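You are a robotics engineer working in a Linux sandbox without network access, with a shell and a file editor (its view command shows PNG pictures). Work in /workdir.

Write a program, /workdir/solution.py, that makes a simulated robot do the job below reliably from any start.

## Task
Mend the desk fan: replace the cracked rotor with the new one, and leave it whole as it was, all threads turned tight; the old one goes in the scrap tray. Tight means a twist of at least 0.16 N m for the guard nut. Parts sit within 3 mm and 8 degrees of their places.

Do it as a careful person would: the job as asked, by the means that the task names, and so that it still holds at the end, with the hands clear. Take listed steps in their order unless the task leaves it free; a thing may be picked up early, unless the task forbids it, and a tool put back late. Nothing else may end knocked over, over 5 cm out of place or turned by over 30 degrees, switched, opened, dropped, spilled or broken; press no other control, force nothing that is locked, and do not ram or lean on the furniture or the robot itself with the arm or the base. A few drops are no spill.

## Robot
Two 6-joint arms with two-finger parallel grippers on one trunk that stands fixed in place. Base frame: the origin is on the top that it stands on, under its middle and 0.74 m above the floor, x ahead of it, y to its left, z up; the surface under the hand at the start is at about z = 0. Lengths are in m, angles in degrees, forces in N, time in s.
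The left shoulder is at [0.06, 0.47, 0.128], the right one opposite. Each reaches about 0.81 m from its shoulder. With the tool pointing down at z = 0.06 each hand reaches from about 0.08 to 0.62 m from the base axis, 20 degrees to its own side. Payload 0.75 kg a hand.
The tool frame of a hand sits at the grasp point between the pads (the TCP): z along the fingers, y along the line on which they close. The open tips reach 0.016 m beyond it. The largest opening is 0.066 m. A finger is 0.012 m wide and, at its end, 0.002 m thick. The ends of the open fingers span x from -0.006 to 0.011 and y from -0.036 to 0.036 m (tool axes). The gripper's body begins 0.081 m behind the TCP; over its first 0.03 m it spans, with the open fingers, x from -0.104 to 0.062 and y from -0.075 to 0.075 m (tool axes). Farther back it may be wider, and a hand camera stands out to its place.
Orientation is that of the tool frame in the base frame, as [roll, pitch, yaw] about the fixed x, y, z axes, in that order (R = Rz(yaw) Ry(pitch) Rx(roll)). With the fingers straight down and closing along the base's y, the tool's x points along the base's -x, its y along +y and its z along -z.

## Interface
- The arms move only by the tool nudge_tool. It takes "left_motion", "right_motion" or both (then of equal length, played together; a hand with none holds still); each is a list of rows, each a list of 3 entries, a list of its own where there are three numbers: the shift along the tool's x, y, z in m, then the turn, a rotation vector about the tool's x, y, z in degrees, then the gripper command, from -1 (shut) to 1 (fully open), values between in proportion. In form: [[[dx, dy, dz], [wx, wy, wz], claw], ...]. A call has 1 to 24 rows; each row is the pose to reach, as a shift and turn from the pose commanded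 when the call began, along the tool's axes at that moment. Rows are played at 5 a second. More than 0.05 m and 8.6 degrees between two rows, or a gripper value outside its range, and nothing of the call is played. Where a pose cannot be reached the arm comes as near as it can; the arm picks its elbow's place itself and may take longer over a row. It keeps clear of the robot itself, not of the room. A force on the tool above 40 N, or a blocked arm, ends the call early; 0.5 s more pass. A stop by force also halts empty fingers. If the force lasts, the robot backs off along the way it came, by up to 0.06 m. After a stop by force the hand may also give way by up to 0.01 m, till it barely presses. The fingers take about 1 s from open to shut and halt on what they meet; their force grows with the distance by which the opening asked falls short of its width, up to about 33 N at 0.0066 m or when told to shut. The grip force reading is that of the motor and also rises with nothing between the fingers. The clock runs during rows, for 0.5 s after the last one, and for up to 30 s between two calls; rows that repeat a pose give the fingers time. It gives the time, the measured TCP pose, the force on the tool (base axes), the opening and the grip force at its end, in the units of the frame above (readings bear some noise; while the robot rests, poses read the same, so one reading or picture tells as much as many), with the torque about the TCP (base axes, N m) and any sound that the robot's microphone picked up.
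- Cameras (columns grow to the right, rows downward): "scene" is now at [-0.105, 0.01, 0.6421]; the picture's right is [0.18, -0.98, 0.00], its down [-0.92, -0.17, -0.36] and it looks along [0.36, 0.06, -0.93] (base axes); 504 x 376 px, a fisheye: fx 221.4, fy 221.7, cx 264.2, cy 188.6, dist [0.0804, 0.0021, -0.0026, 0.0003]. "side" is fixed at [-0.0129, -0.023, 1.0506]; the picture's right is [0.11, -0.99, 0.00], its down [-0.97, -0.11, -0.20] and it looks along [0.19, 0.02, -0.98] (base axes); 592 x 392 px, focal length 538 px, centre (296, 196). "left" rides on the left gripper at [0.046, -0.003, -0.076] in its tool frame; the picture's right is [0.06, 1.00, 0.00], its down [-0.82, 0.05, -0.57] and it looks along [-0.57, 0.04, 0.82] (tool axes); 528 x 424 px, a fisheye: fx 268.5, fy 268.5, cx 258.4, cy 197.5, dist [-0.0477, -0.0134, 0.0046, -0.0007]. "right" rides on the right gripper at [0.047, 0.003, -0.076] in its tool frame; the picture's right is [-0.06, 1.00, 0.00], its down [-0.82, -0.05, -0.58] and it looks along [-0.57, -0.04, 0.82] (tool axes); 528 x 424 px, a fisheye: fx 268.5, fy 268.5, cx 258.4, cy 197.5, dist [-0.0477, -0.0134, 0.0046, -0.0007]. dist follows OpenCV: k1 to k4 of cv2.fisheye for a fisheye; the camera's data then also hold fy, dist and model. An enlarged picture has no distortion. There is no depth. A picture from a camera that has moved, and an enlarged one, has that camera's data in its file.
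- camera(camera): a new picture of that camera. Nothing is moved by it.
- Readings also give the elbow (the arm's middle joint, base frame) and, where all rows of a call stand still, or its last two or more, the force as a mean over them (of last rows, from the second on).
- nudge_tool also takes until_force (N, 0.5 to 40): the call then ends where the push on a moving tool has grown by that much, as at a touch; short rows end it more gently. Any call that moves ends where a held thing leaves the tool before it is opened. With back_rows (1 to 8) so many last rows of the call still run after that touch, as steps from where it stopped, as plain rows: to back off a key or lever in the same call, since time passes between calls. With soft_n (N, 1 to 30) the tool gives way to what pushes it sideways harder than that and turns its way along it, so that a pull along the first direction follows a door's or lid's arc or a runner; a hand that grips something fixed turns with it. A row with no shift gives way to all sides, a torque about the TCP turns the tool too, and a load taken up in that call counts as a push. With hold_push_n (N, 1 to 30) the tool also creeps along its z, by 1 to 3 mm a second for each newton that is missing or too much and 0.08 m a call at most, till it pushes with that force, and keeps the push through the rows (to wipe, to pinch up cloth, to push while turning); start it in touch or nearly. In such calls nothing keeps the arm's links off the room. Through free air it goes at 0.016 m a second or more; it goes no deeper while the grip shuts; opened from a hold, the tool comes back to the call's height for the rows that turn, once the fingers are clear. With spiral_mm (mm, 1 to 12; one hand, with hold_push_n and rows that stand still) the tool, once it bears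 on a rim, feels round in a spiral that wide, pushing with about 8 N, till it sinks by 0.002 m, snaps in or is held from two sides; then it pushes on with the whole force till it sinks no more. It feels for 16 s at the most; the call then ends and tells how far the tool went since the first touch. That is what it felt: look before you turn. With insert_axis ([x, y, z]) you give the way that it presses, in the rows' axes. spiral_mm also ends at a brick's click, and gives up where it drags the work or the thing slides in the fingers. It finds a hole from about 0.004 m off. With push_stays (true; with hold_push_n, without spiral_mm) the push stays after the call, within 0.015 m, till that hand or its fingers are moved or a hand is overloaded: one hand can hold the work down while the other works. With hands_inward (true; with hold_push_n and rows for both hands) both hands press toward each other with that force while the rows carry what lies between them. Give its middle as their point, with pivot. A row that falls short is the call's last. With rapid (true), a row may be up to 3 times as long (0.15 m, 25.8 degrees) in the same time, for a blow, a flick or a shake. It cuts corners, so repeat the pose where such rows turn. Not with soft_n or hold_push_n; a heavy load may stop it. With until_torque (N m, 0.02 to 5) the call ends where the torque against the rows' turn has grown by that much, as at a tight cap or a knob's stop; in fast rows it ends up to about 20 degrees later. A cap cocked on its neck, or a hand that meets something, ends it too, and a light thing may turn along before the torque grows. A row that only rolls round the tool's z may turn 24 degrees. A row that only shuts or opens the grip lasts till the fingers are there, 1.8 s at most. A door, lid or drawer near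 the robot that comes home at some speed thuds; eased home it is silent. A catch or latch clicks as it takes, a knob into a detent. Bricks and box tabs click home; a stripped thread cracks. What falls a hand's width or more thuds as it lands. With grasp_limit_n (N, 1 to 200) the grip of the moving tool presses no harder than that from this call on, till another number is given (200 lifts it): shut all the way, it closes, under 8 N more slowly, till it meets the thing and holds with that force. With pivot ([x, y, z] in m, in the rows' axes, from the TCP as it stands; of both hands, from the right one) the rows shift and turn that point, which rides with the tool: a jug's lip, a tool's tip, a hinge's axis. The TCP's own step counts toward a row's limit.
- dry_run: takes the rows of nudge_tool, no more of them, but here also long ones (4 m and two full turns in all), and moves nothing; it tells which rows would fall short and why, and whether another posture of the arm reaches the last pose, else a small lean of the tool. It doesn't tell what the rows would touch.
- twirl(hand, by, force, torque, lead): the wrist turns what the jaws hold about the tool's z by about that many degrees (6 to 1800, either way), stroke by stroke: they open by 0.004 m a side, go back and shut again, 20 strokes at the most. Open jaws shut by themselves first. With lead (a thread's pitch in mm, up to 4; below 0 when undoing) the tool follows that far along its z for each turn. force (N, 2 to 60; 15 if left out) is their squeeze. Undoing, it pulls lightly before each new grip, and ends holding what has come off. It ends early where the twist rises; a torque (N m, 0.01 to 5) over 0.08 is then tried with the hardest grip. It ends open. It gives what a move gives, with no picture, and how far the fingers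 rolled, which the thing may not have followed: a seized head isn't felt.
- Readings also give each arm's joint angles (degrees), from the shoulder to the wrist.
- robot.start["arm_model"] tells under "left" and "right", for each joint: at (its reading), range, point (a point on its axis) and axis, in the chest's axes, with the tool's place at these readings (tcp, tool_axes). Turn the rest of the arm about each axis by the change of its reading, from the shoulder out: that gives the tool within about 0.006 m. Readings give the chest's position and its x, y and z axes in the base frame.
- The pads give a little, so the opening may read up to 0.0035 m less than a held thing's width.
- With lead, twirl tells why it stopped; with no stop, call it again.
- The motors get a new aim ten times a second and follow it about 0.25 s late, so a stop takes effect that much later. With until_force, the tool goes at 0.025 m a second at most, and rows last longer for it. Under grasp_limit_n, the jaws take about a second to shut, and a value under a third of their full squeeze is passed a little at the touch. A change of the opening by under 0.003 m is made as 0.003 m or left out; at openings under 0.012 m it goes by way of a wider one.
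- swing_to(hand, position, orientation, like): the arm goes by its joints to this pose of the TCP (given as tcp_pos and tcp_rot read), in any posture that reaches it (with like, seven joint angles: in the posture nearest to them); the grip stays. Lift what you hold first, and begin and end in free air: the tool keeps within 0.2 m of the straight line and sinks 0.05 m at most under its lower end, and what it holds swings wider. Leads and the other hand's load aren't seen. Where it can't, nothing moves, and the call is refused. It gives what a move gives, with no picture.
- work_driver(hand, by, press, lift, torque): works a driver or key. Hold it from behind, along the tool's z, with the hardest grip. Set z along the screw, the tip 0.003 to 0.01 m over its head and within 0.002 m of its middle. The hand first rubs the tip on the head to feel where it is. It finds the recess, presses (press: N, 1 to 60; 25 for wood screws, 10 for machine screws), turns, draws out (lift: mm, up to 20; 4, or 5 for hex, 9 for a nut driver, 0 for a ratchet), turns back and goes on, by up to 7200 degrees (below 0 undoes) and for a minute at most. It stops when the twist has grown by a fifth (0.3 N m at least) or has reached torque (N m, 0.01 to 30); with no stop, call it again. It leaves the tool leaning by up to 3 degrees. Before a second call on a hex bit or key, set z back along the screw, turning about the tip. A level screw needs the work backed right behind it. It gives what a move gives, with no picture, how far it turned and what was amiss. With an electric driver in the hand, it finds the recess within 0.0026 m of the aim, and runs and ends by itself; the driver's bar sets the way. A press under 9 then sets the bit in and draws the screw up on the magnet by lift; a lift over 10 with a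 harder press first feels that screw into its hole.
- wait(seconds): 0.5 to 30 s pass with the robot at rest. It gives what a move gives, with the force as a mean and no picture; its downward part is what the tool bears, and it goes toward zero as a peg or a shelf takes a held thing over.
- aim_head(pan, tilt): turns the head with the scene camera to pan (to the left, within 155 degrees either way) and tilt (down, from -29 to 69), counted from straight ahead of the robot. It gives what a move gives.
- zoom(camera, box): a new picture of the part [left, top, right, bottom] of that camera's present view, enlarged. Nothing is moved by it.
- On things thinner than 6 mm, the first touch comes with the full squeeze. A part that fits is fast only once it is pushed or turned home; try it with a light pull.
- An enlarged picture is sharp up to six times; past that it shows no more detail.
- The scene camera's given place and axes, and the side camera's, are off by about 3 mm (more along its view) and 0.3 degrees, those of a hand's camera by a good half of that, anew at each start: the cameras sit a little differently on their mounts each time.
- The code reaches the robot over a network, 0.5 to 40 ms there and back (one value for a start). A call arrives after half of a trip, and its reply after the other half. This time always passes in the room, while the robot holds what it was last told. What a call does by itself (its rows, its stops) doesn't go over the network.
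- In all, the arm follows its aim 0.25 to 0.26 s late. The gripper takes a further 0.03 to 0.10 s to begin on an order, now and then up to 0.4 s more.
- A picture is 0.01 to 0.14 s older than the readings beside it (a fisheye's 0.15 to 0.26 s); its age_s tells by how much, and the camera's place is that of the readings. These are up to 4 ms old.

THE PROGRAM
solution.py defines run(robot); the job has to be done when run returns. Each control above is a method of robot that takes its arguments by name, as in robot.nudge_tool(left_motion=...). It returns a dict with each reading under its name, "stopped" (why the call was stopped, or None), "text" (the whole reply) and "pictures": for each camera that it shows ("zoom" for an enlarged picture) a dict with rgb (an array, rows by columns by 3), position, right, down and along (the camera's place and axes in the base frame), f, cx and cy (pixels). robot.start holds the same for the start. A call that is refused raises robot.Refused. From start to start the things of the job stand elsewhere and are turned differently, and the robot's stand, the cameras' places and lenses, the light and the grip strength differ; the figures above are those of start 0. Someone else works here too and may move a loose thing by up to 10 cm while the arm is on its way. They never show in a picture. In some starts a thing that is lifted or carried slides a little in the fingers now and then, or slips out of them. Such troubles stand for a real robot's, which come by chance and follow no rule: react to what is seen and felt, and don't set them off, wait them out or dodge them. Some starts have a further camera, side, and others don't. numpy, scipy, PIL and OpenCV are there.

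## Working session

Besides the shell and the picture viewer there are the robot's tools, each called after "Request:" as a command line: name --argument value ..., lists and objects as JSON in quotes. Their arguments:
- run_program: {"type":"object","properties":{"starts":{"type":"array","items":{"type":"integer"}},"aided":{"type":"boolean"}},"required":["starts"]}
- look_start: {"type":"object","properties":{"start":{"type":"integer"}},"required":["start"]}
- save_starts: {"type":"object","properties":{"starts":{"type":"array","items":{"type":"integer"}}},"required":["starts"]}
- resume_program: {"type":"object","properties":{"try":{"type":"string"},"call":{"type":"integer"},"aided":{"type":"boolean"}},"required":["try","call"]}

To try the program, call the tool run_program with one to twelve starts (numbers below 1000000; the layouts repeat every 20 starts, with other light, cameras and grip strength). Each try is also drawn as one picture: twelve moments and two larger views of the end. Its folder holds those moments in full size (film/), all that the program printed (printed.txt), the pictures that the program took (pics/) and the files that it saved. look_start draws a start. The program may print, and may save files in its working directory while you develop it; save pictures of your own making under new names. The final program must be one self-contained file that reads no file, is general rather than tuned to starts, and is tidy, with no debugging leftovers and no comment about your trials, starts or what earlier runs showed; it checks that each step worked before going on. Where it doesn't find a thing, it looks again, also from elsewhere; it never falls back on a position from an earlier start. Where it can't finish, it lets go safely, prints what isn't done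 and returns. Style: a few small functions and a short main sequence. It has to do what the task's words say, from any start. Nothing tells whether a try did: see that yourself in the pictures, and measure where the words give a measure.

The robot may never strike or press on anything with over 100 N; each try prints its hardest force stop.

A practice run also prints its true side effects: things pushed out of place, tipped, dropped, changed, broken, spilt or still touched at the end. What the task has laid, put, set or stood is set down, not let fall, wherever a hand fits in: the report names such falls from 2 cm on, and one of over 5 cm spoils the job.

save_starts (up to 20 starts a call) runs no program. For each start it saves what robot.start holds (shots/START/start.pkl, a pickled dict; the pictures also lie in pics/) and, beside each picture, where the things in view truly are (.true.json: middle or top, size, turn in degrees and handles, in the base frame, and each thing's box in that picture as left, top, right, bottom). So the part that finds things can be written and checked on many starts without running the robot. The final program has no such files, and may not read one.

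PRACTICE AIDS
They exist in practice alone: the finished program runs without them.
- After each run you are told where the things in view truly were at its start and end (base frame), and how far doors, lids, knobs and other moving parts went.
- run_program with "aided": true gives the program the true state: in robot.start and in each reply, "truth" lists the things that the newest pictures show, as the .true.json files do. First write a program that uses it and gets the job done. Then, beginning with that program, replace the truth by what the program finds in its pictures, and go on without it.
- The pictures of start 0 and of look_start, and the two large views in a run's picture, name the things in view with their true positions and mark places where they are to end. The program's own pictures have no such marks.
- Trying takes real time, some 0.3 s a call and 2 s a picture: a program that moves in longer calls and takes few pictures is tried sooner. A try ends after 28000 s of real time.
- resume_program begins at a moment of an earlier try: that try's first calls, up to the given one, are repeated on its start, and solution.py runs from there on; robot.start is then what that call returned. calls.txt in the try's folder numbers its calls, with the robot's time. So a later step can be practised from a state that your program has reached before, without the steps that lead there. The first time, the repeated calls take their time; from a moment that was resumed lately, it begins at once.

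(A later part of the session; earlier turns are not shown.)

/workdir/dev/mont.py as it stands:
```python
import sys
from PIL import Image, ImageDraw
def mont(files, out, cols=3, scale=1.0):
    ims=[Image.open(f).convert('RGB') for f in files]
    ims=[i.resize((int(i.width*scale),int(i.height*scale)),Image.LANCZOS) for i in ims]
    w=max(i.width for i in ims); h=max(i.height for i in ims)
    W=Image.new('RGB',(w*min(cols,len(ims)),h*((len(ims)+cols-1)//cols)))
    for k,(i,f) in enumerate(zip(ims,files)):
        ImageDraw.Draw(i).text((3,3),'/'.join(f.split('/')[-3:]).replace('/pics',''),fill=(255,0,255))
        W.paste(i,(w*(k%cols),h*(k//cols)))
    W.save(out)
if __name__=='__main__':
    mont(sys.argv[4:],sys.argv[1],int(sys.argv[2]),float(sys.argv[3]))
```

```bash
cd /workdir; cat src/5_steps.py; cat dev/hooks.py dev/mk.py dev/lg.sh dev/sum.py
```

```text
# ---------------------------------------------------------------- Handling

PITCH, THREAD = 0.001, 2180  # of the studs: m a turn, and degrees from free to tight
SEATED = 90  # a nut that stops with more degrees than this to go has snagged
TIGHT = 0.27  # the twist to read on a nut: 0.16 N m, the wrist's friction and a margin
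SEAT = pose(UP * -0.034)  # the rotor's pose in the fan's frame


def close_in(hand, part, T, goal, heights):
    """Brings the load, or the empty tool, down by these heights over goal, which is given in the part's frame.
    Gives the part's pose as measured on the way."""
    hand.travel(above(T @ goal, heights[0]))
    T = hand.measure(part, T, 0.025, 12, 0.012, 4)
    if part.period:
        T = hand.level_by(T)
    for height in heights[1:]:
        hand.settle(above(T @ goal, height), 0.0007 + height / 20)
        T = hand.measure(part, T)
    return T


def grasp_of(part, lean=0):
    """The tool's pose on a part, in that part's frame."""
    return pose(UP * (part.grip - 0.016)) @ hand_down(90, lean) @ pose((-0.002, 0, -0.016))


def take(hand, part, T, grasp):
    hand.spread(part.width + 0.022)
    T = close_in(hand, part, T, grasp, (0.06, 0.02))
    hand.settle(T @ grasp)
    hand.shut(part.width)
    hand.carry(part, T)
    hand.lift(0.02)
    hand.check_load()


def pick_up(hand, part, T, lean=0):
    askew = hand.heading(T) - bearing(T[:, 1])
    rest = wrapped(askew, part.period or 1)
    take(hand, part, T @ spin(askew - rest), spin(0 if part is GUARD else rest) @ grasp_of(part, lean))


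def set_down(hand, spot, holder=None):
    """Stands the load on spot. A part that is to hold it there is measured on the way."""
    T = hand.put[hand.load.name] = hand.facing(above(spot, hand.load.rest))
    hand.travel(above(T, 0.046))
    if holder:
        T[:2, 3] = hand.measure(holder, spot, 0.02, 6, 0.012, 4)[:2, 3]
        hand.settle(above(T, 0.046), 0.004)
    hand.check_load()
    hand.settle(above(T, 0.024), 0.004)
    hand.touch_down()
    log('  down', f1(offset(hand.at @ hand.held, T) * K6), hand.force)  #DEV
    hand.release()
    watch(hand, True)  #DEV


def fetch(bench, hand, part, seat, lean=0):
    """Picks up a part for its seat in the open fan, and gives the fan's pose. The part will hide the fan, so the
    empty hand measures that first."""
    T = bench.find(part, hand.put.get(part.name))
    hand.spread(OPEN)
    fan = close_in(hand, HOUSING, bench.fan, seat @ grasp_of(part, lean), (0.06, 0.03))
    tilt = hand.tilt
    pick_up(hand, part, T, lean)
    hand.set_tilt(tilt)
    return fan


def clear_away(bench):
    """Lets go of the fan, stands what the hands carry on the mat, and parks them."""
    for hand in bench.hands:
        if hand.load and abs(hand.opening - hand.load.width) < 0.004:
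            hand.relax()
            hand.lift(0.03)
        else:
            hand.release()
    bench.sync()
    for hand in bench.hands:
        if hand.load:
            set_down(hand, bench.free_spot(hand, NUT_ROOM if hand.load is NUT else GUARD_ROOM))
            hand.park()


def land(hand, part, T, goal, height, stalls):
    """Lowers the load from that height onto goal, anew if it is seen to rest aside or too high; gives the part's pose."""
    for _ in range(4):
        hand.settle(above(T @ goal, height + 0.003), 0.0012)
        T = hand.measure(part, T, rise=0.001, tilt=0.3, least=0.4)
        hand.settle(above(T @ goal, height), 0.0007)
        for _ in range(3):
            hand.touch_down(stalls)
            T = hand.measure(part, T, rise=0.001, tilt=0.3, least=0.4)
            miss = (inv(T @ goal) @ hand.at @ hand.held)[:3, 3]
            log('  misfit', f1(miss * 1000), hand.force)  #DEV
            watch(hand, True)  #DEV
            if norm(miss[:2]) > 0.0014:
                break
            if miss[2] < 0.0025:
                return T
    raise Trouble(f'the {hand.load.name} does not go on')


def left_behind(hand, part, T, rise):
    """Whether the part is still at T, now that the hand has risen by that much."""
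    after = hand.measure(part, above(T, rise / 2), 0.004, 0, rise / 2, 3, 0.0)
    log('  behind', f1([1000 * (after - T)[2, 3], 1000 * rise]), hand.force)  #DEV
    watch(hand, True)  #DEV
    return (after - T)[2, 3] < 0.45 * rise


# ---------------------------------------------------------------- The nuts
# A lug's frame is the fan's, moved to the stud.

def comes_off(bench, hand, x, lug, pull):
    """Pulls the nut in the fingers up that far, and carries it if it leaves its stud; else the hand goes back."""
    part = behind(about(bench.outline(), x), pose(UP * 0.016), 0.02)
    lug, start, aim = hand.measure(part, pose((*hand.at[:2, 3], lug[2, 3]), lug[:3, :3]), 0.004, 18, least=0.0), hand.at, hand.aim
    hand.lift(pull)
    if left_behind(hand, part, lug, (hand.at - start)[2, 3]):
        hand.carry(NUT, hand.at @ inv(pose(UP * NUT.grip) @ hand_down(0)))
        bench.on_fan.remove(x)
    else:
        hand.follow([aim], 0.005)
        hand.relax()
    return x not in bench.on_fan


def reach_nut(bench, hand, x):
    """Brings the open fingers round the nut on the stud at x; gives the pose of its lug."""
    grasp = pose(UP * (NUT.grip + PITCH * bench.undone[x] / 360)) @ hand_down(90)
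    hand.spread(NUT.width + 0.02)
    lug = close_in(hand, about(bench.outline(), x), bench.fan @ pose((x, 0, 0)), grasp, (0.06, 0.025))
    hand.settle(lug @ grasp, 0.003)
    return lug


def stroke(hand, degrees, rate=22, **options):
    """Centres on the nut, takes it with the wrist wound back, and turns it; above 0 does it up. Gives the turn made."""
    hand.spread(NUT.width + 0.013)
    nut = hand.at[:3, 3] - UP * NUT.grip
    hand.follow([hand.raised(hand.aim, 2.5)])
    hand.roll(-degrees / 2 - hand.wound)
    nut = hand.measure(NUT, pose(nut) @ spin(bearing(hand.at[:, 0])), 0.008)
    hand.settle(above(nut, NUT.grip) @ hand_down(180), 0.0012)
    hand.shut(NUT.width)
    start = hand.wound
    hand.roll(degrees, rate, PITCH, **options)
    log('  stroke', degrees, 'j7', hand.wound, 'twist %.2f' % hand.twist, f1(hand.at[:3, 3] * 1000), hand.opening, hand.force)  #DEV
    return hand.wound - start


def tighten(hand):
    """Turns on by small steps; whether the twist has come up to TIGHT."""
    for _ in range(15):
        hand.roll(2)
        log('  tighten', hand.wound, 'twist %.2f' % hand.twist, hand.opening)  #DEV
        if hand.twist > TIGHT:
            return True
    return False


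def remove_nut(bench, x):
    hand = bench.right if x > 0 else bench.left
    if x in bench.on_fan:
        spot = bench.free_spot(hand, NUT_ROOM)
        lug = reach_nut(bench, hand, x)
        while bench.undone[x] < THREAD - 220:
            bench.undone[x] -= stroke(hand, -min(285, THREAD - 185 - bench.undone[x]))
        stroke(hand, -336)
        if not comes_off(bench, hand, x, lug, 0.009):
            raise Trouble('the nut is still on its thread')
        hand.lift(0.02)
        set_down(hand, spot)
    bench.find(NUT, hand.put.get('nut'))


def start_nut(bench, hand, x):
    """Sets the nut on its stud and gives it its first turn."""
    pick_up(hand, NUT, bench.find(NUT, hand.put.get('nut')))
    part, lug, tip = about(bench.outline(), x), bench.fan @ pose((x, 0, 0)), pose(UP * 0.006)
    across = hand.heading(lug) - bearing(lug[:, 1])
    lug = close_in(hand, part, lug, inv(lug) @ hand.facing(lug @ tip, [across]), (0.06, 0.03, 0.015))
    tip = inv(lug) @ hand.facing(lug @ tip, [-166])
    hand.roll(-166 - hand.wound)
    lug = land(hand, part, lug, tip, 0.005, 1)
    hand.follow([hand.pushing(hand.aim, 2)], 0.003)
    hand.unload()
    bench.on_fan.add(x)
    bench.undone[x] = THREAD - 332
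    hand.roll(166 - hand.wound, 10, PITCH)
    if comes_off(bench, hand, x, lug, 0.006):
        raise Trouble('the nut has missed its thread')


def fit_nut(bench, x):
    hand = bench.right if x > 0 else bench.left
    (reach_nut if x in bench.on_fan else start_nut)(bench, hand, x)
    snags = 0
    while snags < 3 and bench.undone[x] > -600:
        turned = stroke(hand, 280, 12, until_torque=0.14)
        bench.undone[x] -= turned
        if turned < 270 and bench.undone[x] < SEATED and tighten(hand):
            log('  undone', bench.undone[x])  #DEV
            hand.release()
            watch(hand, True)  #DEV
            return
        snags += turned < 140
    if bench.undone[x] > SEATED:
        hand.release()
        bench.find_fan()
        remove_nut(bench, x)
    raise Trouble('the nut does not get tight on its seat')


# ---------------------------------------------------------------- The guard

def remove_guard(bench):
    hand = bench.nearer_hand(bench.fan)
    if 'guard' in bench.on_fan:
        spot = bench.free_spot(hand, GUARD_ROOM)
        try:
            take(hand, GUARD, bench.fan, grasp_of(GUARD))
        finally:
            if hand.load:
                bench.on_fan.remove('guard')
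        set_down(hand, spot)
    bench.find(GUARD, hand.put.get('guard'))


def fit_guard(bench):
    if 'guard' in bench.on_fan:
        remove_guard(bench)
        bench.find_fan()
    hand = bench.nearer_hand(bench.fan)
    fan = fetch(bench, hand, GUARD, np.eye(4))
    hand.travel(above(fan, 0.05))
    hand.check_load()
    hand.settle(above(fan, 0.03), 0.001)
    fan = hand.measure(HOUSING, fan, 0.004, 0, 0.001, 0.3, 0.45)
    hand.settle(above(fan, 0.015), 0.0007)
    hand.touch_down()
    hand.check_load()
    log('  rel', f1(offset(hand.at @ hand.held, fan) * K6), hand.force)  #DEV
    if (hand.at @ hand.held - fan)[2, 3] > 0.007:
        raise Trouble('the guard stands on its studs')
    hand.release()
    bench.on_fan.add('guard')
    guard = inv(fan) @ hand.measure(GUARD, fan, 0.01, 6, 0.01, 4)
    log('  rel', f1(offset(guard, np.eye(4)) * K6))  #DEV
    watch(hand, True)  #DEV
    if guard[2, 3] > 0.004 or tilt_of(guard) > 2:
        raise Trouble('the guard is not down over its studs')


# ---------------------------------------------------------------- The rotors

def pull_rotor(bench):
    """The right hand pinches the housing's wall and bears down while the left draws the rotor off its shaft."""
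    holder, puller = bench.right, bench.left
    side = spin(-60 if bearing(bench.fan[:, 0]) > -125 else 30)
    wall = side @ pose((0.0725, -0.009, -0.019)) @ hand_down(90, -40) @ pose((0, 0, -0.016))
    holder.spread(OPEN)
    fan = close_in(holder, HOUSING, bench.fan, wall, (0.06, 0.03))
    holder.spread(0.016)
    holder.settle(fan @ wall, 0.0015)
    holder.shut(0.004)
    watch(holder, True)  #DEV
    hub = SEAT @ side @ spin(-32) @ grasp_of(OLD_ROTOR, 25)
    puller.spread(OLD_ROTOR.width + 0.02)
    fan = close_in(puller, HOUSING, bench.fan, hub, (0.07, 0.03))
    rotor = puller.measure(OLD_ROTOR, fan @ SEAT, 0.002, 60, 0.001, 0.5)
    puller.settle(fan @ hub)
    puller.shut(OLD_ROTOR.width)
    start, hold, pull = puller.at, holder.aim, puller.aim
    for force in range(8, 50, 3):
        play({holder: [holder.pushing(hold, min(force + 4, 17))] * 2, puller: [puller.pushing(pull, -force)] * 2})
        log('  pull', force, f1(offset(puller.at, start) * K6), puller.force, '|', f1(offset(holder.at, hold) * K6), holder.force)  #DEV
        if 'pop' in puller.heard or (puller.at - start)[2, 3] > 0.015:
            break
    if 'pop' not in puller.heard and not left_behind(puller, HOUSING, fan, 0.015):
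        play({holder: [hold] * 3, puller: [pull] * 3})
        raise Trouble('the rotor does not come off')
    puller.carry(OLD_ROTOR, puller.at @ inv(start) @ rotor)
    bench.on_fan.remove('cracked rotor')
    puller.follow([above(pull, 0.03)], 0.01)
    log('  popped', f1(offset(puller.at, start) * K6), puller.force)  #DEV
    holder.release()
    holder.follow([holder.aim @ pose(-UP * 0.04)])
    puller.lift(start[2, 3] + 0.055 - puller.at[2, 3])
    puller.check_load()


def scrap_rotor(bench):
    hand, tray = bench.left, bench.find(TRAY)
    if 'cracked rotor' in bench.on_fan:
        pull_rotor(bench)
    elif apart(bench.find(OLD_ROTOR), tray) > 0.03:
        pick_up(hand, OLD_ROTOR, bench.find(OLD_ROTOR))
    if hand.load:
        set_down(hand, tray, TRAY)
    if apart(bench.find(OLD_ROTOR, tray), bench.find(TRAY)) > 0.03:
        raise Trouble('the cracked rotor is not in the tray')


def fit_rotor(bench):
    hand = bench.right
    seat = SEAT @ spin(hand.heading(bench.fan) - bearing(bench.fan[:, 1]))
    fan = fetch(bench, hand, NEW_ROTOR, seat, np.clip(150 * (hand.reach(bench.fan) - 0.5), 0, 20))
    seat = inv(fan) @ hand.facing(fan @ SEAT)
    hand.travel(above(fan @ seat, 0.06))
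    hand.check_load()
    hand.settle(above(fan @ seat, 0.04), 0.002)
    fan = hand.measure(HOUSING, fan, rise=0.002, tilt=0.5)
    fan = land(hand, HOUSING, fan, seat, 0.023, 2)
    start = hand.aim
    for force in range(3, 30, 3):
        hand.follow([hand.pushing(start, force)], 0.004)
        log('  press', force, f1(offset(hand.at @ hand.held, fan @ seat) * K6), hand.force)  #DEV
        if 'snap' in hand.heard:
            break
    else:
        raise Trouble('the rotor does not snap home')
    hand.release()
    watch(hand, True)  #DEV


# ---------------------------------------------------------------- The job

STEPS = (('taking the right nut off', remove_nut, STUD), ('taking the left nut off', remove_nut, -STUD),
         ('taking the guard off', remove_guard), ('scrapping the cracked rotor', scrap_rotor),
         ('fitting the new rotor', fit_rotor), ('fitting the guard', fit_guard),
         ('doing up the right nut', fit_nut, STUD), ('doing up the left nut', fit_nut, -STUD))


def works(bench, name, action, *details):
    try:
        action(bench, *details)
        return True
    except (Trouble, bench.robot.Refused) as trouble:
        print(f'Trouble in {name}: {trouble}')
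        log('TROUBLE', name, trouble)  #DEV
        return False


def attempt(bench, name, step, *details):
    """Tries a step up to five times, each time with free hands and a new look at the fan."""
    for _ in range(5):
        if works(bench, name, Bench.find_fan) and works(bench, name, step, *details):
            return True
        any(works(bench, 'clearing away', clear_away) for _ in range(3))
    return False


def run(robot):
    bench = Bench(robot)
    first = restore(bench)  #DEV
    if first: Bench.sync, keep = (lambda b: setattr(Bench, 'sync', keep)), Bench.sync  #DEV
    works(bench, 'parking', Bench.sync)
    for done, step in enumerate(STEPS):
        if done < first: continue  #DEV
        snapshot(bench, done, step[0])  #DEV
        if not attempt(bench, *step):
            print('Not done:', ', '.join(name for name, *_ in STEPS[done:]))
            return
    works(bench, 'parking', Bench.park)
    print('The fan is mended.')
DEBUG = {}
K6 = np.array([1000, 1000, 1000, 1, 1, 1])
np.set_printoptions(precision=4, suppress=True, linewidth=200)
FITS = []
QUIET = False
TAPE = None
RESUME = None
STOP_AT = 99
def f1(x): return '[' + ' '.join('%.1f' % v for v in x) + ']'
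def log(*a):
    if not QUIET: print('%4d %4.0f' % (TAPE.n, TAPE.time) if TAPE else '', *a, **({'file': TAPE.log, 'flush': True} if TAPE and TAPE.live else {}))
def overlay(view, dbg, text):
    im = np.clip(view.rgb, 0, 255).astype(np.uint8)
    im = cv2.resize(im, None, fx=2, fy=2, interpolation=cv2.INTER_CUBIC)
    if 'uv' in dbg:
        for uv, n, s, m, st in zip(dbg['uv'], dbg['n'], dbg['shift'], dbg['miss'], dbg['strength']):
            q = (uv + n * (s - m) + .5) * 2 - .5
            cv2.circle(im, (int(round(q[0])), int(round(q[1]))), 2, (0, 255, 0) if abs(m) < 1 and st > .25 else (255, 0, 0), -1)
    cv2.putText(im, text, (5, 30), 0, 1, (255, 0, 255), 2)
    return im
def log_fit(view, part, guess, fits, spread):
    import os
    T, q = max(fits, key=lambda f: f[1].sum()); q = q.mean(); DEBUG.clear()
    refine(view, T, part.edges, spread, T, (2,))
    n = TAPE.n if TAPE else 0
    if TAPE and TAPE.live:
        os.makedirs('fits', exist_ok=True)
        cv2.imwrite('fits/%04d_%s.jpg' % (n, part.name.replace(' ', '')), overlay(view, DEBUG, '%d %s %.2f' % (n, part.name, q))[..., ::-1])
    else:
        FITS.append((n, part, view, dict(DEBUG), guess, T, q))
    true = ''
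    names = {'fan': 'desk fan', 'guard': 'fan guard', 'nut': 'guard nut'}
    c = [t for t in (TAPE.truth if TAPE else []) if t['name'] == names.get(part.name, part.name) and 'centre' in t]
    if c:
        t = min(c, key=lambda t: norm(np.array(t['centre']) - T[:3, 3]))
        true = 'TRUE %s y%s t%s' % (f1(np.array(t['centre']) * 1000), t.get('yaw'), t.get('tilt'))
    log('  fit', part.name, view.hand.side[0] if view.hand else 'S', 'q %.2f' % q, 'n', len(DEBUG.get('uv', [])), 'd', f1(offset(T, guess) * K6), 'sd', f1(DEBUG.get('sd', np.zeros(6)) * K6), 'at', f1(T[:3, 3] * 1000), 'y%.0f t%.1f' % (bearing(T[:, 0]), tilt_of(T)), true)
PLAIN = ('left_', 'right_', 'chest', 'head', 'time_s', 'left joints', 'right joints', 'stops so far')
def packed(reply):
    r = dict(reply)
    r['pictures'] = {k: dict(p, rgb=cv2.imencode('.png', np.ascontiguousarray(p['rgb']))[1]) for k, p in (reply.get('pictures') or {}).items()}
    return r
def unpacked(r):
    return dict(r, pictures={k: dict(p, rgb=cv2.imdecode(p['rgb'], 1)) for k, p in r['pictures'].items()})
class Tape:
    live = True
    def __init__(self, robot):
        import pickle
        self.robot, self.Refused, self.n, self.time, self.truth = robot, robot.Refused, 0, 0, []
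        self.file, self.log = open('tape.pkl', 'wb'), open('log.txt', 'w')
        self.start = robot.start; self.aided = 'truth' in robot.start
        if RESUME:
            self.start = unpacked(pickle.load(open(f'/workdir/runs/{RESUME[0]}/tape.pkl', 'rb')))
        pickle.dump(packed(self.start), self.file)
    def __getattr__(self, name):
        import pickle
        def call(**kw):
            reply = getattr(self.robot, name)(**kw)
            self.n += 1; self.time = reply.get('time_s') or self.time
            if reply.get('pictures'): self.truth = reply.get('truth') or []
            pickle.dump((self.n, name, kw, packed(reply)), self.file); self.file.flush()
            extra = [l for l in reply['text'].split('\n') if l and not l.startswith(PLAIN)]
            if extra and name not in ('camera', 'zoom'): log('  !!', name, extra)
            return reply
        return call
WATCH = False
def watch(hand, always=False):
    if (WATCH or always) and TAPE.aided:
        TAPE.camera(camera=hand.side)
        log('    true', [(t['name'][-5:], t['centre'], t['yaw'], t['tilt']) for t in TAPE.truth if 'centre' in t and 'goal' not in t['name'] and (t['name'] == 'desk fan' or norm(np.array(t['centre']) - hand.at[:3, 3]) < .08)])
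KEEP = ('robot', 'other', 'hands', 'left', 'right', 'load')
def snapshot(bench, done, name):
    import pickle
    if done >= STOP_AT: raise SystemExit
    log('==== step', done, name)
    if TAPE.live: pickle.dump((TAPE.n, [{k: v for k, v in vars(o).items() if k not in KEEP} for o in (bench, *bench.hands)]), open(f'state{done}.pkl', 'wb'))
def restore(bench):
    import pickle
    if not RESUME: return 0
    TAPE.n, states = pickle.load(open(f'/workdir/runs/{RESUME[0]}/state{RESUME[1]}.pkl', 'rb'))
    for o, s in zip((bench, *bench.hands), states): vars(o).update(s)
    return RESUME[1]
_run = run
def run(robot):
    global TAPE
    TAPE = Tape(robot)
    try:
        _run(TAPE)
    except SystemExit:
        pass
    except Exception:
        import traceback; log(traceback.format_exc()); print('CRASH', TAPE.n, traceback.format_exc().strip().split('\n')[-1][:200])
        for c in ('scene', 'left', 'right'): TAPE.camera(camera=c)
"""mk.py [final | RUN STEP] [stop=N]: builds solution.py"""
import sys, glob, re, pickle
args = [a for a in sys.argv[1:] if '=' not in a]; opts = [a for a in sys.argv[1:] if '=' in a]
text = '\n\n'.join(open(f).read() for f in sorted(glob.glob('/workdir/src/*.py')))
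if args == ['final']:
    text = ''.join(l for l in text.splitlines(True) if not l.rstrip().endswith('#DEV'))
else:
    text += '\n\n' + open('/workdir/dev/hooks.py').read()
    if args:
        run = glob.glob(f'/workdir/runs/{args[0]}')[0].split('/')[-1]
        text += f'RESUME = {run!r}, {args[1]}\n'
        print('resume', run, 'call', pickle.load(open(f'/workdir/runs/{run}/state{args[1]}.pkl', 'rb'))[0])
    for o in opts: text += o + '\n'
compile(text, 'solution.py', 'exec')
open('/workdir/solution.py', 'w').write(text)
#!/bin/bash
# lg.sh RUN [first step]: compact log
sed -n "/==== step ${2:-0}/,\$p" /workdir/runs/$1/log.txt | grep -v '^  File\|^    [a-z~^]\|^Traceback' | sed 's/ sd \[[^]]*\]//' | cut -c1-${3:-200}
"""sum.py RUNPREFIX: key numbers of each try"""
import sys, glob, re
for d in sorted(glob.glob(f'/workdir/runs/{sys.argv[1]}*'), key=lambda d: (d.split('_')[0], int(d.split('start')[1]))):
    L = open(d + '/log.txt').read().split('\n'); out = []; low = []; tw = []
    for i, l in enumerate(L):
        if 'heard: pop' in l: out.append('pop@' + L[i + 1].split()[3])
        if 'heard: snap' in l: out.append('snap@' + L[i + 1].split()[3])
        elif 'heard' in l and 'pop' not in l: out.append('HEARD ' + l.split()[0] + l.split('heard')[1][:40])
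        if 'tighten' in l: tw.append(l.split('twist ')[1].split()[0].replace('0.', '.'))
        if '  undone' in l: out.append('undone %.0f [%s]' % (float(l.split()[-1]), ' '.join(tw))); tw = []
        if 'TROUBLE' in l: out.append('\n    ' + l.strip()[:150] + '\n   ')
        if 'passed its limit' in l: out.append('FORCE@' + l.split()[0])
        m = re.search(r'fit (.*) (\w) q ([\d.]+) n (\d+)', l)
        if m and float(m[3]) < .65: low.append(f'{l.split()[0]}:{m[1][-5:]}{m[2]}{m[3][1:]}')
    print(d.split('/')[-1], ' '.join(out)); 
    if len(sys.argv) > 2: print('    low', ' '.join(low))
```

```bash
cd /workdir; python3 dev/sum.py 041 low; ls runs | tail -15
```

```text
041_start3 
    81  132 TROUBLE taking the right nut off the nut is still on its thread
    
    122  189 TROUBLE taking the right nut off the nut is still on its thread
    
    150  233 TROUBLE taking the right nut off the fan is not where it was
    
    176  270 TROUBLE taking the right nut off the fan is not where it was
    
    202  309 TROUBLE taking the right nut off the fan is not where it was
   
    low 75:fanr.56 78:fanr.28 116:fanr.30 119:fanr.27 140:fanS.22 147:fanr.57 150:fanr.53 174:fanr.59 176:fanr.53 199:fanr.56 202:fanr.52
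041_start4 
    254  376 TROUBLE scrapping the cracked rotor out of reach
    
    263  385 TROUBLE clearing away out of reach
    
    270  392 TROUBLE clearing away out of reach
    
    274  396 TROUBLE clearing away out of reach
    
    275  396 TROUBLE scrapping the cracked rotor out of reach
    
    279  400 TROUBLE clearing away out of reach
    
    282  403 TROUBLE clearing away out of reach
    
    285  406 TROUBLE clearing away out of reach
    
    295  419 TROUBLE scrapping the cracked rotor out of reach
    
    303  428 TROUBLE clearing away out of reach
    
    310  435 TROUBLE clearing away out of reach
    
    313  438 TROUBLE clearing away out of reach
    
    323  452 TROUBLE scrapping the cracked rotor out of reach
    
    331  460 TROUBLE clearing away out of reach
    
    339  468 TROUBLE clearing away out of reach
    
    343  472 TROUBLE clearing away out of reach
    
    344  473 TROUBLE scrapping the cracked rotor out of reach
    
    348  477 TROUBLE clearing away out of reach
    
    351  480 TROUBLE clearing away out of reach
    
    354  482 TROUBLE clearing away out of reach
   
    low 76:fanr.52
041_start6 pop@20 
    292  449 TROUBLE scrapping the cracked rotor the cracked rotor has slipped
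    
    304  469 TROUBLE clearing away out of reach
    
    311  476 TROUBLE clearing away out of reach
    
    317  483 TROUBLE clearing away out of reach
    
    342  514 TROUBLE scrapping the cracked rotor the cracked rotor is not to be seen
    
    356  531 TROUBLE clearing away the cracked rotor has slipped
    snap@9 undone -9 [.07 .31] undone -11 [.22 .30]
    low 292:rotorl.44 292:rotorl.46 292:rotorl.43 292:rotorl.27 292:rotorl.22 328:rotorS.23 331:rotorS.25 334:rotorS.23 356:rotorl.57 356:rotorl.56 356:rotorl.57 356:rotorl.57 356:rotorl.24 371:rotorl.62
041_start7 pop@20 snap@6 undone 3 [.28] undone 4 [.23 .37]
    low 82:fanr.61 427:fanr.61 476:fanr.58 479:fanr.57
041_start8 pop@20 snap@12 undone 15 [.25 .31] undone 4 [.17 .44]
    low 399:fanl.63 446:fanr.60 448:fanr.62
041_start9 pop@17 snap@12 
    450  654 TROUBLE doing up the right nut the fan is not where it was
    
    506  730 TROUBLE doing up the right nut the fan is not where it was
    
    561  804 TROUBLE doing up the right nut the fan is not where it was
    
    616  879 TROUBLE doing up the right nut the fan is not where it was
    
    671  953 TROUBLE doing up the right nut the fan is not where it was
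   
    low 78:fanr.60 410:fanr.59 450:fanr.52 502:fanr.61 506:fanr.53 558:fanr.61 561:fanr.52 612:fanr.61 616:fanr.52 668:fanr.61 671:fanr.55
041_start10 
    88  150 TROUBLE taking the right nut off the nut is still on its thread
    
    136  219 TROUBLE taking the right nut off the nut is still on its thread
    HEARD 142: thud'] HEARD 144: thud, thud'] 
    169  269 TROUBLE taking the right nut off the nut is not where it was
    
    202  319 TROUBLE taking the right nut off the nut is not where it was
    
    233  366 TROUBLE taking the right nut off the nut is not where it was
   
    low 85:fanr.11 115:fanr.61 129:fanr.06 133:fanr.10 155:fanS.10 164:fanr.60 169:nutr.28 197:fanr.59 202:nutr.31 226:fanr.64 228:fanr.58 233:nutr.28
041_start11 
    253  388 TROUBLE scrapping the cracked rotor out of reach
    
    261  397 TROUBLE clearing away out of reach
    
    268  405 TROUBLE clearing away out of reach
    
    272  409 TROUBLE clearing away out of reach
    
    273  410 TROUBLE scrapping the cracked rotor out of reach
    
    277  414 TROUBLE clearing away out of reach
    
    280  417 TROUBLE clearing away out of reach
    
    283  420 TROUBLE clearing away out of reach
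    
    293  435 TROUBLE scrapping the cracked rotor out of reach
    
    301  444 TROUBLE clearing away out of reach
    
    307  450 TROUBLE clearing away out of reach
    
    310  453 TROUBLE clearing away out of reach
    
    311  454 TROUBLE scrapping the cracked rotor out of reach
    
    315  458 TROUBLE clearing away out of reach
    
    318  461 TROUBLE clearing away out of reach
    
    321  464 TROUBLE clearing away out of reach
    
    331  479 TROUBLE scrapping the cracked rotor out of reach
    
    339  488 TROUBLE clearing away out of reach
    
    342  492 TROUBLE clearing away out of reach
    
    346  496 TROUBLE clearing away out of reach
   
    low 
039_start1
039_start19
039_start2
040_start0
040_start1
040_start19
040_start2
041_start10
041_start11
041_start3
041_start4
041_start6
041_start7
041_start8
041_start9
```

```bash
cd /workdir; dev/lg.sh 041_start3 0 220 | head -120
```

```text
   4   12 ==== step 0 taking the right nut off
   7   13   fit fan S q 0.86 n 316 d [-2.5 0.5 0.7 0.1 -0.1 15.8] at [207.5 -31.5 99.7] y-74 t0.2 TRUE [201.0 -33.0 53.0] y-74.0 t0
   9   16   free ahead 0.408
   9   16   spot [336.0 -317.0 0.0] margin 0.010
   9   16   spot [-21.0 -191.0 0.0] margin 0.010
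  13   24   fit fan r q 0.71 n 170 d [-6.4 9.7 -3.7 1.2 -3.1 -0.8] at [225.5 -108.5 95.3] y-75 t3.3 TRUE [201.0 -33.0 53.0] y-74.0 t0
  13   24   tilt right [-2.2 -2.4 0.0]
  15   29   settle 2 [-0.5 0.2 -0.4 0.1 0.1 -0.2] bias [-0.0 0.8 1.1 0.1 -0.0 -0.2]
  16   29   fit fan r q 0.74 n 135 d [-1.0 0.1 1.8 0.1 0.4 -0.1] at [220.7 -109.9 97.5] y-75 t0.4 TRUE [201.0 -33.0 53.0] y-74.0 t0
  17   31   settle 1 [1.4 -0.3 -0.6 -0.1 -0.0 0.1] bias [1.0 0.6 0.7 0.0 -0.0 -0.2]
  21   35   fit nut r q 1.00 n 43 d [2.6 0.4 1.1 0.0 0.0 -0.0] at [222.0 -109.6 97.1] y106 t0.0 TRUE [226.0 -119.0 106.0] y-74.0 t0
  23   39   settle 2 [0.2 -0.1 1.1 0.1 0.1 0.2] bias [0.9 1.6 2.0 0.4 -0.0 0.0]
  25   44   stroke -285 j7 -142.2 twist -0.00 [222.0 -109.4 118.7] 0.0249 [-0.8 -3.1  4.7]
  29   49   fit nut r q 1.00 n 44 d [0.1 -0.3 1.6 -0.0 0.0 -0.0] at [221.7 -109.6 97.8] y106 t0.0 TRUE [226.0 -119.0 107.0] y-150.0 t0
  30   51   settle 1 [-0.2 -0.0 0.3 -0.0 -0.2 -0.2] bias [0.8 1.6 2.2 0.4 -0.1 -0.1]
  32   55   stroke -285 j7 -142.8 twist -0.05 [222.0 -109.6 120.4] 0.0241 [-2.5 -7.   1.3]
  36   61   fit nut r q 1.00 n 44 d [-0.3 -0.0 1.0 0.0 0.0 -0.0] at [221.4 -109.4 98.8] y106 t0.0 TRUE [226.0 -119.0 108.0] y135.0 t0
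  37   63   settle 1 [-0.1 -0.3 -1.0 -0.2 0.1 0.2] bias [0.7 1.4 1.4 0.3 -0.0 0.0]
  39   67   stroke -285 j7 -142.4 twist -0.04 [222.1 -109.5 122.0] 0.0249 [2.1 2.8 9.2]
  43   72   fit nut r q 1.00 n 43 d [-0.7 -0.4 0.1 -0.0 0.0 -0.0] at [221.1 -109.8 99.5] y106 t0.0 TRUE [225.0 -120.0 109.0] y59.0 t0
  44   74   settle 1 [-0.2 -0.7 0.2 -0.0 0.0 -0.1] bias [0.5 0.9 1.6 0.2 -0.0 -0.1]
  46   79   stroke -285 j7 -142.7 twist -0.01 [221.8 -110.0 121.6] 0.0241 [-2.1 -5.5  1.7]
  50   84   fit nut r q 1.00 n 45 d [-0.5 -0.3 1.2 0.0 0.0 -0.0] at [221.0 -110.1 100.2] y106 t0.0 TRUE [225.0 -120.0 110.0] y-15.0 t0
  51   86   settle 1 [-0.2 -0.4 -1.2 -0.1 0.0 -0.0] bias [0.4 0.6 0.7 0.2 0.0 -0.1]
  53   90   stroke -285 j7 -142.6 twist -0.07 [221.6 -110.2 123.5] 0.0249 [ 0.  -1.7  3.9]
  57   96   fit nut r q 1.00 n 43 d [-1.2 -0.3 0.1 -0.0 -0.0 -0.0] at [220.1 -110.5 100.9] y106 t0.0 TRUE [225.0 -120.0 110.0] y-91.0 t0
  58   98   settle 1 [0.0 0.1 -0.5 -0.2 -0.1 0.1] bias [0.4 0.7 0.4 0.0 -0.1 -0.0]
  60  102   stroke -285 j7 -142.6 twist -0.03 [220.6 -110.9 124.0] 0.0241 [-0.6 -2.2  6.7]
  64  108   fit nut r q 1.00 n 45 d [-0.5 -0.2 1.1 0.0 -0.0 -0.0] at [220.2 -110.9 101.6] y106 t0.0 TRUE [224.0 -121.0 111.0] y-166.0 t0
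  65  110   settle 1 [0.1 0.6 1.6 0.3 -0.1 0.1] bias [0.5 1.2 1.5 0.2 -0.1 0.0]
  67  114   stroke -285 j7 -142.5 twist 0.00 [219.9 -111.3 122.8] 0.0249 [-2.2 -3.4  4.6]
  71  120   fit nut r q 1.00 n 44 d [0.5 -0.0 2.4 -0.0 0.0 -0.0] at [220.2 -111.3 102.6] y81 t0.0 TRUE [224.0 -121.0 112.0] y117.0 t0
  72  122   settle 1 [-0.3 -0.1 -0.1 -0.1 0.1 -0.1] bias [0.3 1.1 1.4 0.2 -0.0 -0.1]
  74  127   stroke -336 j7 -168.2 twist -0.02 [220.1 -110.7 125.0] 0.0246 [-0.1 -2.1  4. ]
  75  127   fit fan r q 0.56 n 62 d [-5.2 -2.1 0.5 -0.1 -0.1 1.3] at [214.9 -112.8 98.0] y-74 t0.3 TRUE [202.0 -34.0 53.0] y-76.0 t0
  78  129   fit fan r q 0.28 n 80 d [2.6 1.8 0.6 2.0 1.4 -4.6] at [217.5 -111.0 104.2] y-78 t2.7 TRUE [202.0 -34.0 53.0] y-76.0 t0
  78  129   behind [6.2 11.3] [ 4.4 12.1 -0.1]
  79  129     true [('k fan', [0.202, -0.034, 0.053], -76.0, 0), ('d nut', [0.224, -0.121, 0.124], 94.0, 2)]
  81  132 TROUBLE taking the right nut off the nut is still on its thread
  99  157   fit fan S q 0.75 n 316 d [-0.4 -1.6 2.1 0.1 0.1 -1.3] at [207.0 -33.1 101.1] y-75 t0.1 TRUE [202.0 -34.0 53.0] y-76.0 t0
 101  160   free ahead 0.408
 101  160   spot [336.0 -314.0 0.0] margin 0.010
 101  160   spot [-21.0 -191.0 0.0] margin 0.010
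 105  168   fit fan r q 0.67 n 165 d [-10.9 8.5 3.9 -1.8 -0.3 -1.0] at [218.6 -111.7 102.9] y-76 t1.8 TRUE [202.0 -34.0 53.0] y-76.0 t0
 105  168   tilt right [-3.3 -0.9 0.0]
 106  171   settle 1 [-0.2 -0.8 -0.2 0.1 -0.1 -0.2] bias [0.2 0.5 1.3 0.3 -0.1 -0.2]
 107  171   fit fan r q 0.65 n 168 d [-0.3 -0.5 -0.8 0.1 0.0 0.1] at [218.0 -109.9 102.4] y-76 t0.1 TRUE [202.0 -34.0 53.0] y-76.0 t0
 108  173   settle 1 [0.2 0.8 -0.0 -0.0 0.1 -0.0] bias [0.3 1.1 1.2 0.3 -0.0 -0.2]
 112  177   fit nut r q 1.00 n 44 d [1.4 0.2 -1.4 0.0 0.0 0.0] at [219.4 -110.7 103.6] y82 t0.0 TRUE [224.0 -121.0 113.0] y94.0 t0
 113  179   settle 1 [-0.3 -0.3 -0.5 -0.1 -0.0 0.4] bias [0.2 0.8 0.9 0.2 -0.1 0.1]
 115  184   stroke -336 j7 -166.7 twist -0.43 [224.2 -112.7 124.7] 0.0246 [ 1.9 -5.   0.2]
 116  184   fit fan r q 0.30 n 37 d [-0.8 0.2 2.1 0.2 0.3 18.9] at [223.4 -112.5 104.5] y-58 t0.4 TRUE [261.0 -34.0 60.0] y-107.0 t7
 119  186   fit fan r q 0.27 n 44 d [1.0 0.7 0.5 0.2 0.7 -2.0] at [224.4 -111.8 110.6] y-60 t1.1 TRUE [254.0 -40.0 53.0] y-111.0 t0
 119  186   behind [6.1 11.1] [ 3.2  8.6 -4.9]
 120  186     true [('k fan', [0.254, -0.04, 0.053], -111.0, 0), ('d nut', [0.225, -0.123, 0.122], 64.0, 2)]
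 122  189 TROUBLE taking the right nut off the nut is still on its thread
 140  214   fit fan S q 0.22 n 317 d [34.2 2.8 4.1 -0.1 -0.6 -47.5] at [241.2 -30.3 103.1] y-123 t0.6 TRUE [254.0 -40.0 53.0] y-111.0 t0
 141  214   fit fan S q 0.67 n 316 d [-0.9 -0.5 1.2 0.2 0.0 -20.9] at [260.1 -38.5 100.2] y-111 t0.2 TRUE [254.0 -40.0 53.0] y-111.0 t0
 143  219   free ahead 0.198
 143  219   spot [81.0 -176.0 0.0] margin 0.011
 143  219   spot [294.0 -284.0 0.0] margin 0.010
 147  228   fit fan r q 0.57 n 169 d [11.8 22.6 -7.4 -0.5 6.4 3.5] at [239.8 -100.0 91.6] y-107 t6.4 TRUE [254.0 -40.0 53.0] y-111.0 t0
 147  228   tilt right [2.2 2.5 0.0]
 149  233   settle 2 [0.1 0.1 -0.8 -0.1 -0.0 0.1] bias [0.6 2.7 3.3 0.4 -0.3 0.2]
 150  233   fit fan r q 0.53 n 172 d [-2.4 -2.2 -2.5 -0.3 0.2 0.7] at [246.8 -101.3 91.1] y-107 t0.4 TRUE [254.0 -40.0 53.0] y-111.0 t0
 150  233 TROUBLE taking the right nut off the fan is not where it was
 168  255   fit fan S q 0.67 n 316 d [0.0 -0.0 1.2 0.2 -0.0 0.0] at [260.1 -38.5 100.2] y-111 t0.2 TRUE [254.0 -40.0 53.0] y-111.0 t0
 170  258   free ahead 0.201
 170  258   spot [81.0 -176.0 0.0] margin 0.011
 170  258   spot [294.0 -284.0 0.0] margin 0.010
 174  267   fit fan r q 0.59 n 140 d [22.3 22.8 -7.0 0.0 0.7 3.5] at [250.4 -99.8 92.0] y-107 t0.7 TRUE [254.0 -40.0 53.0] y-111.0 t0
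 174  267   tilt right [2.9 2.8 0.0]
 175  270   settle 1 [-0.1 0.3 0.0 0.3 -0.1 -0.2] bias [0.5 2.9 3.3 0.6 -0.4 0.1]
 176  270   fit fan r q 0.53 n 161 d [-4.1 -1.8 -1.8 -0.3 -0.1 0.1] at [247.4 -101.6 90.5] y-107 t0.3 TRUE [254.0 -40.0 53.0] y-111.0 t0
 176  270 TROUBLE taking the right nut off the fan is not where it was
 193  292   fit fan S q 0.68 n 316 d [-0.0 0.0 1.2 0.2 -0.0 -0.0] at [260.1 -38.5 100.2] y-111 t0.2 TRUE [254.0 -40.0 53.0] y-111.0 t0
 195  295   free ahead 0.201
 195  295   spot [81.0 -176.0 0.0] margin 0.011
 195  295   spot [294.0 -284.0 0.0] margin 0.010
 199  304   fit fan r q 0.56 n 145 d [23.2 22.4 -6.6 -0.5 -0.2 3.5] at [251.2 -100.2 92.4] y-107 t0.5 TRUE [254.0 -40.0 53.0] y-111.0 t0
 199  304   tilt right [2.5 3.2 0.0]
 201  309   settle 2 [-0.5 -1.0 0.4 -0.1 0.1 0.1] bias [1.7 2.7 3.4 0.5 -0.4 0.2]
 202  309   fit fan r q 0.52 n 160 d [-3.9 -1.4 -2.1 0.1 0.0 -0.0] at [247.0 -100.9 90.4] y-107 t0.1 TRUE [254.0 -40.0 53.0] y-111.0 t0
 202  309 TROUBLE taking the right nut off the fan is not where it was
```

```bash
cd /workdir; dev/lg.sh 041_start10 0 220 | sed -n '/ 7[5-9] /,/ 14[5-9] /p' | head -70; ls runs/041_start10/fits | head -30; python3 dev/mont.py /tmp/m.png 2 0.75 runs/041_start3/fits/0075_fan.jpg runs/041_start3/fits/0078_fan.jpg runs/041_start10/fits/0082_fan.jpg runs/041_start10/fits/0085_fan.jpg
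```

```text
  44   76   fit nut r q 0.96 n 48 d [-1.1 0.6 1.7 -0.0 -0.0 -0.0] at [328.7 -18.6 99.7] y98 t0.0 TRUE [329.0 -20.0 109.0] y39.0 t0
  45   78   settle 1 [-0.3 0.1 -1.7 -0.2 0.2 0.1] bias [1.3 0.9 3.7 0.4 -0.1 0.1]
  47   83   stroke -285 j7 -142.8 twist -0.04 [332.1 -20.1 124.3] 0.0248 [-1.  -1.5  4.8]
  51   88   fit nut r q 1.00 n 45 d [-1.4 0.5 0.6 0.0 -0.0 -0.0] at [329.9 -19.0 100.8] y98 t0.0 TRUE [329.0 -20.0 110.0] y-37.0 t0
  52   91   settle 1 [-0.6 -0.5 1.6 0.3 -0.2 -0.1] bias [0.9 0.6 4.8 0.6 -0.2 0.0]
  54   95   stroke -285 j7 -142.1 twist -0.07 [334.3 -19.7 120.7] 0.024 [4.2 6.5 6.3]
  58  101   fit nut r q 1.00 n 48 d [-0.4 1.0 3.4 -0.0 0.0 -0.0] at [332.0 -19.0 101.6] y98 t0.0 TRUE [331.0 -20.0 110.0] y-114.0 t0
  59  103   settle 1 [0.3 0.0 0.9 0.0 -0.1 -0.2] bias [1.1 0.6 5.4 0.6 -0.3 -0.1]
  61  107   stroke -285 j7 -142.3 twist -0.07 [334.3 -20.4 122.8] 0.0248 [ -6.3 -14.6  -3.5]
  65  113   fit nut r q 1.00 n 44 d [-0.9 0.8 2.2 0.0 -0.0 -0.0] at [332.5 -19.3 102.7] y98 t0.0 TRUE [332.0 -20.0 111.0] y170.0 t0
  71  126   settle 5 [1.0 -1.0 -0.1 -0.1 0.1 0.1] bias [0.7 0.3 4.3 0.4 -0.2 -0.1]
  73  130   stroke -285 j7 -141.9 twist -0.05 [336.8 -21.1 124.7] 0.024 [ 0.7 -3.5  1.7]
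  77  136   fit nut r q 1.00 n 43 d [1.6 -0.8 1.1 0.0 0.0 -0.0] at [334.3 -20.5 103.0] y73 t0.0 TRUE [333.0 -22.0 112.0] y94.0 t0
  78  138   settle 1 [-0.4 1.0 0.9 0.2 -0.1 -0.0] bias [0.4 1.0 4.9 0.6 -0.3 -0.1]
  80  143   stroke -336 j7 -168.5 twist -0.02 [335.7 -21.5 125.1] 0.0244 [-10.6 -18.7  -5.5]
  81  143   fit fan r q 0.79 n 57 d [-5.4 0.4 1.0 0.0 -0.1 6.2] at [330.3 -21.1 99.0] y-81 t0.2 TRUE [329.0 68.0 53.0] y-87.0 t0
  85  147   fit fan r q 0.11 n 67 d [-1.1 -1.4 1.5 0.0 0.2 -3.9] at [329.2 -22.5 106.4] y-85 t0.4 TRUE [329.0 68.0 53.0] y-87.0 t0
0007_fan.jpg
0013_fan.jpg
0015_fan.jpg
0020_nut.jpg
0030_nut.jpg
0037_nut.jpg
0044_nut.jpg
0051_nut.jpg
0058_nut.jpg
0065_nut.jpg
0077_nut.jpg
0081_fan.jpg
0085_fan.jpg
0109_fan.jpg
0115_fan.jpg
0117_fan.jpg
0123_nut.jpg
0129_fan.jpg
0133_fan.jpg
0155_fan.jpg
0156_fan.jpg
0162_fan.jpg
0164_fan.jpg
0169_nut.jpg
0188_fan.jpg
0194_fan.jpg
0197_fan.jpg
0202_nut.jpg
0220_fan.jpg
0226_fan.jpgTraceback (most recent call last):
  File "/workdir/dev/mont.py", line 13, in <module>
    mont(sys.argv[4:],sys.argv[1],int(sys.argv[2]),float(sys.argv[3]))
    ~~~~^^^^^^^^^^^^^^^^^^^^^^^^^^^^^^^^^^^^^^^^^^^^^^^^^^^^^^^^^^^^^^
  File "/workdir/dev/mont.py", line 4, in mont
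    ims=[Image.open(f).convert('RGB') for f in files]
         ~~~~~~~~~~^^^
    fp = builtins.open(filename, "rb")
FileNotFoundError: [Errno 2] No such file or directory: 'runs/041_start10/fits/0082_fan.jpg'
```

View /tmp/m.png

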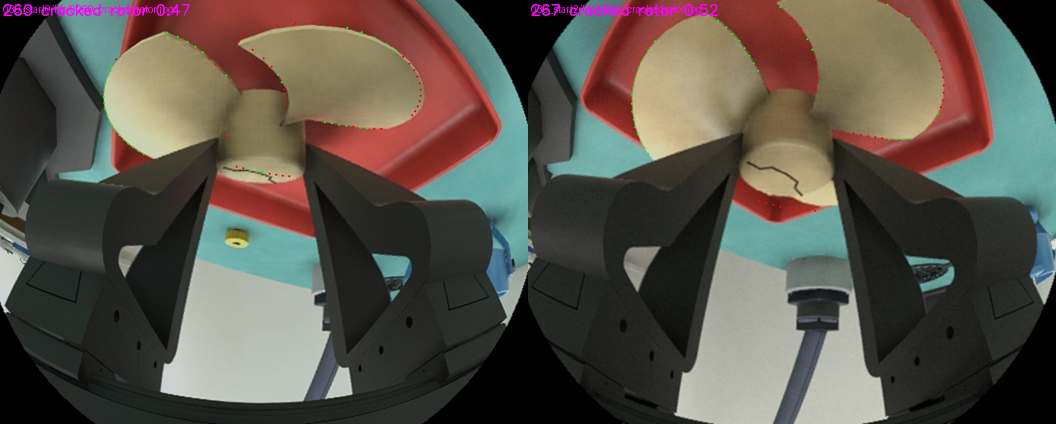

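```bash
cd /workdir; python3 dev/mont.py /tmp/m.png 2 0.75 runs/041_start3/fits/0075_fan.jpg runs/041_start3/fits/0078_fan.jpg runs/041_start10/fits/0081_fan.jpg runs/041_start10/fits/0085_fan.jpg;  dev/lg.sh 041_start10 0 220 | awk '$1>=81 && $1<=146'
```

```text
  81  143   fit fan r q 0.79 n 57 d [-5.4 0.4 1.0 0.0 -0.1 6.2] at [330.3 -21.1 99.0] y-81 t0.2 TRUE [329.0 68.0 53.0] y-87.0 t0
  85  147   fit fan r q 0.11 n 67 d [-1.1 -1.4 1.5 0.0 0.2 -3.9] at [329.2 -22.5 106.4] y-85 t0.4 TRUE [329.0 68.0 53.0] y-87.0 t0
  85  147   behind [7.4 11.7] [ 8.  13.  -0.4]
  86  147     true [('k fan', [0.329, 0.068, 0.053], -87.0, 0), ('d nut', [0.334, -0.021, 0.126], 67.0, 0)]
  88  150 TROUBLE taking the right nut off the nut is still on its thread
 109  178   fit fan S q 0.70 n 317 d [3.6 -4.1 -1.6 0.2 0.4 2.6] at [329.4 68.3 97.4] y-87 t0.4 TRUE [328.0 68.0 53.0] y-87.0 t0
 111  181   free ahead 0.267
 111  181   spot [84.0 172.0 0.0] margin 0.010
 111  181   spot [168.0 -89.0 0.0] margin 0.010
 115  190   fit fan r q 0.61 n 239 d [-1.3 -2.5 2.4 -2.3 -0.1 1.3] at [333.3 -24.0 101.4] y-85 t2.3 TRUE [328.0 68.0 53.0] y-87.0 t0
 115  190   tilt right [-3.1 2.7 0.0]
 116  192   settle 1 [1.0 -1.1 1.9 0.2 -0.2 -0.0] bias [1.1 0.2 6.2 0.7 -0.4 -0.1]
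 117  192   fit fan r q 0.67 n 151 d [1.0 -0.5 2.4 0.4 -0.1 0.1] at [334.1 -21.4 103.9] y-85 t0.4 TRUE [328.0 68.0 53.0] y-87.0 t0
 119  197   settle 2 [0.3 0.5 0.9 0.1 -0.1 0.1] bias [1.1 0.4 4.7 0.6 -0.3 -0.1]
 123  201   fit nut r q 1.00 n 46 d [1.3 1.4 -4.2 0.0 0.0 0.0] at [334.8 -20.3 102.2] y72 t0.0 TRUE [334.0 -22.0 112.0] y65.0 t0
 126  207   settle 3 [-0.1 0.6 0.9 -0.1 -0.1 -0.0] bias [0.8 1.6 6.6 0.8 -0.5 -0.2]
 128  212   stroke -336 j7 -167.7 twist -0.14 [341.8 -24.4 123.1] 0.0216 [ 0.6 -4.6  1.8]
 129  212   fit fan r q 0.06 n 65 d [-0.4 -0.6 0.2 0.0 0.0 -5.4] at [341.4 -25.0 104.0] y-91 t0.4 TRUE [425.0 -13.0 55.0] y-169.0 t2
 133  216   fit fan r q 0.10 n 58 d [-2.7 -5.4 3.4 -0.0 0.3 4.8] at [338.7 -30.4 113.7] y-86 t0.4 TRUE [421.0 -17.0 53.0] y-172.0 t0
 133  216   behind [9.7 12.7] [ 6.3 10.6 -2.1]
 134  216     true [('k fan', [0.421, -0.017, 0.053], -172.0, 0), ('d nut', [0.327, -0.027, 0.124], -16.0, 1)]
 136  219 TROUBLE taking the right nut off the nut is still on its thread
 142  226   !! nudge_tool ['heard: thud']
 144  228   !! nudge_tool ['heard: thud, thud']
```

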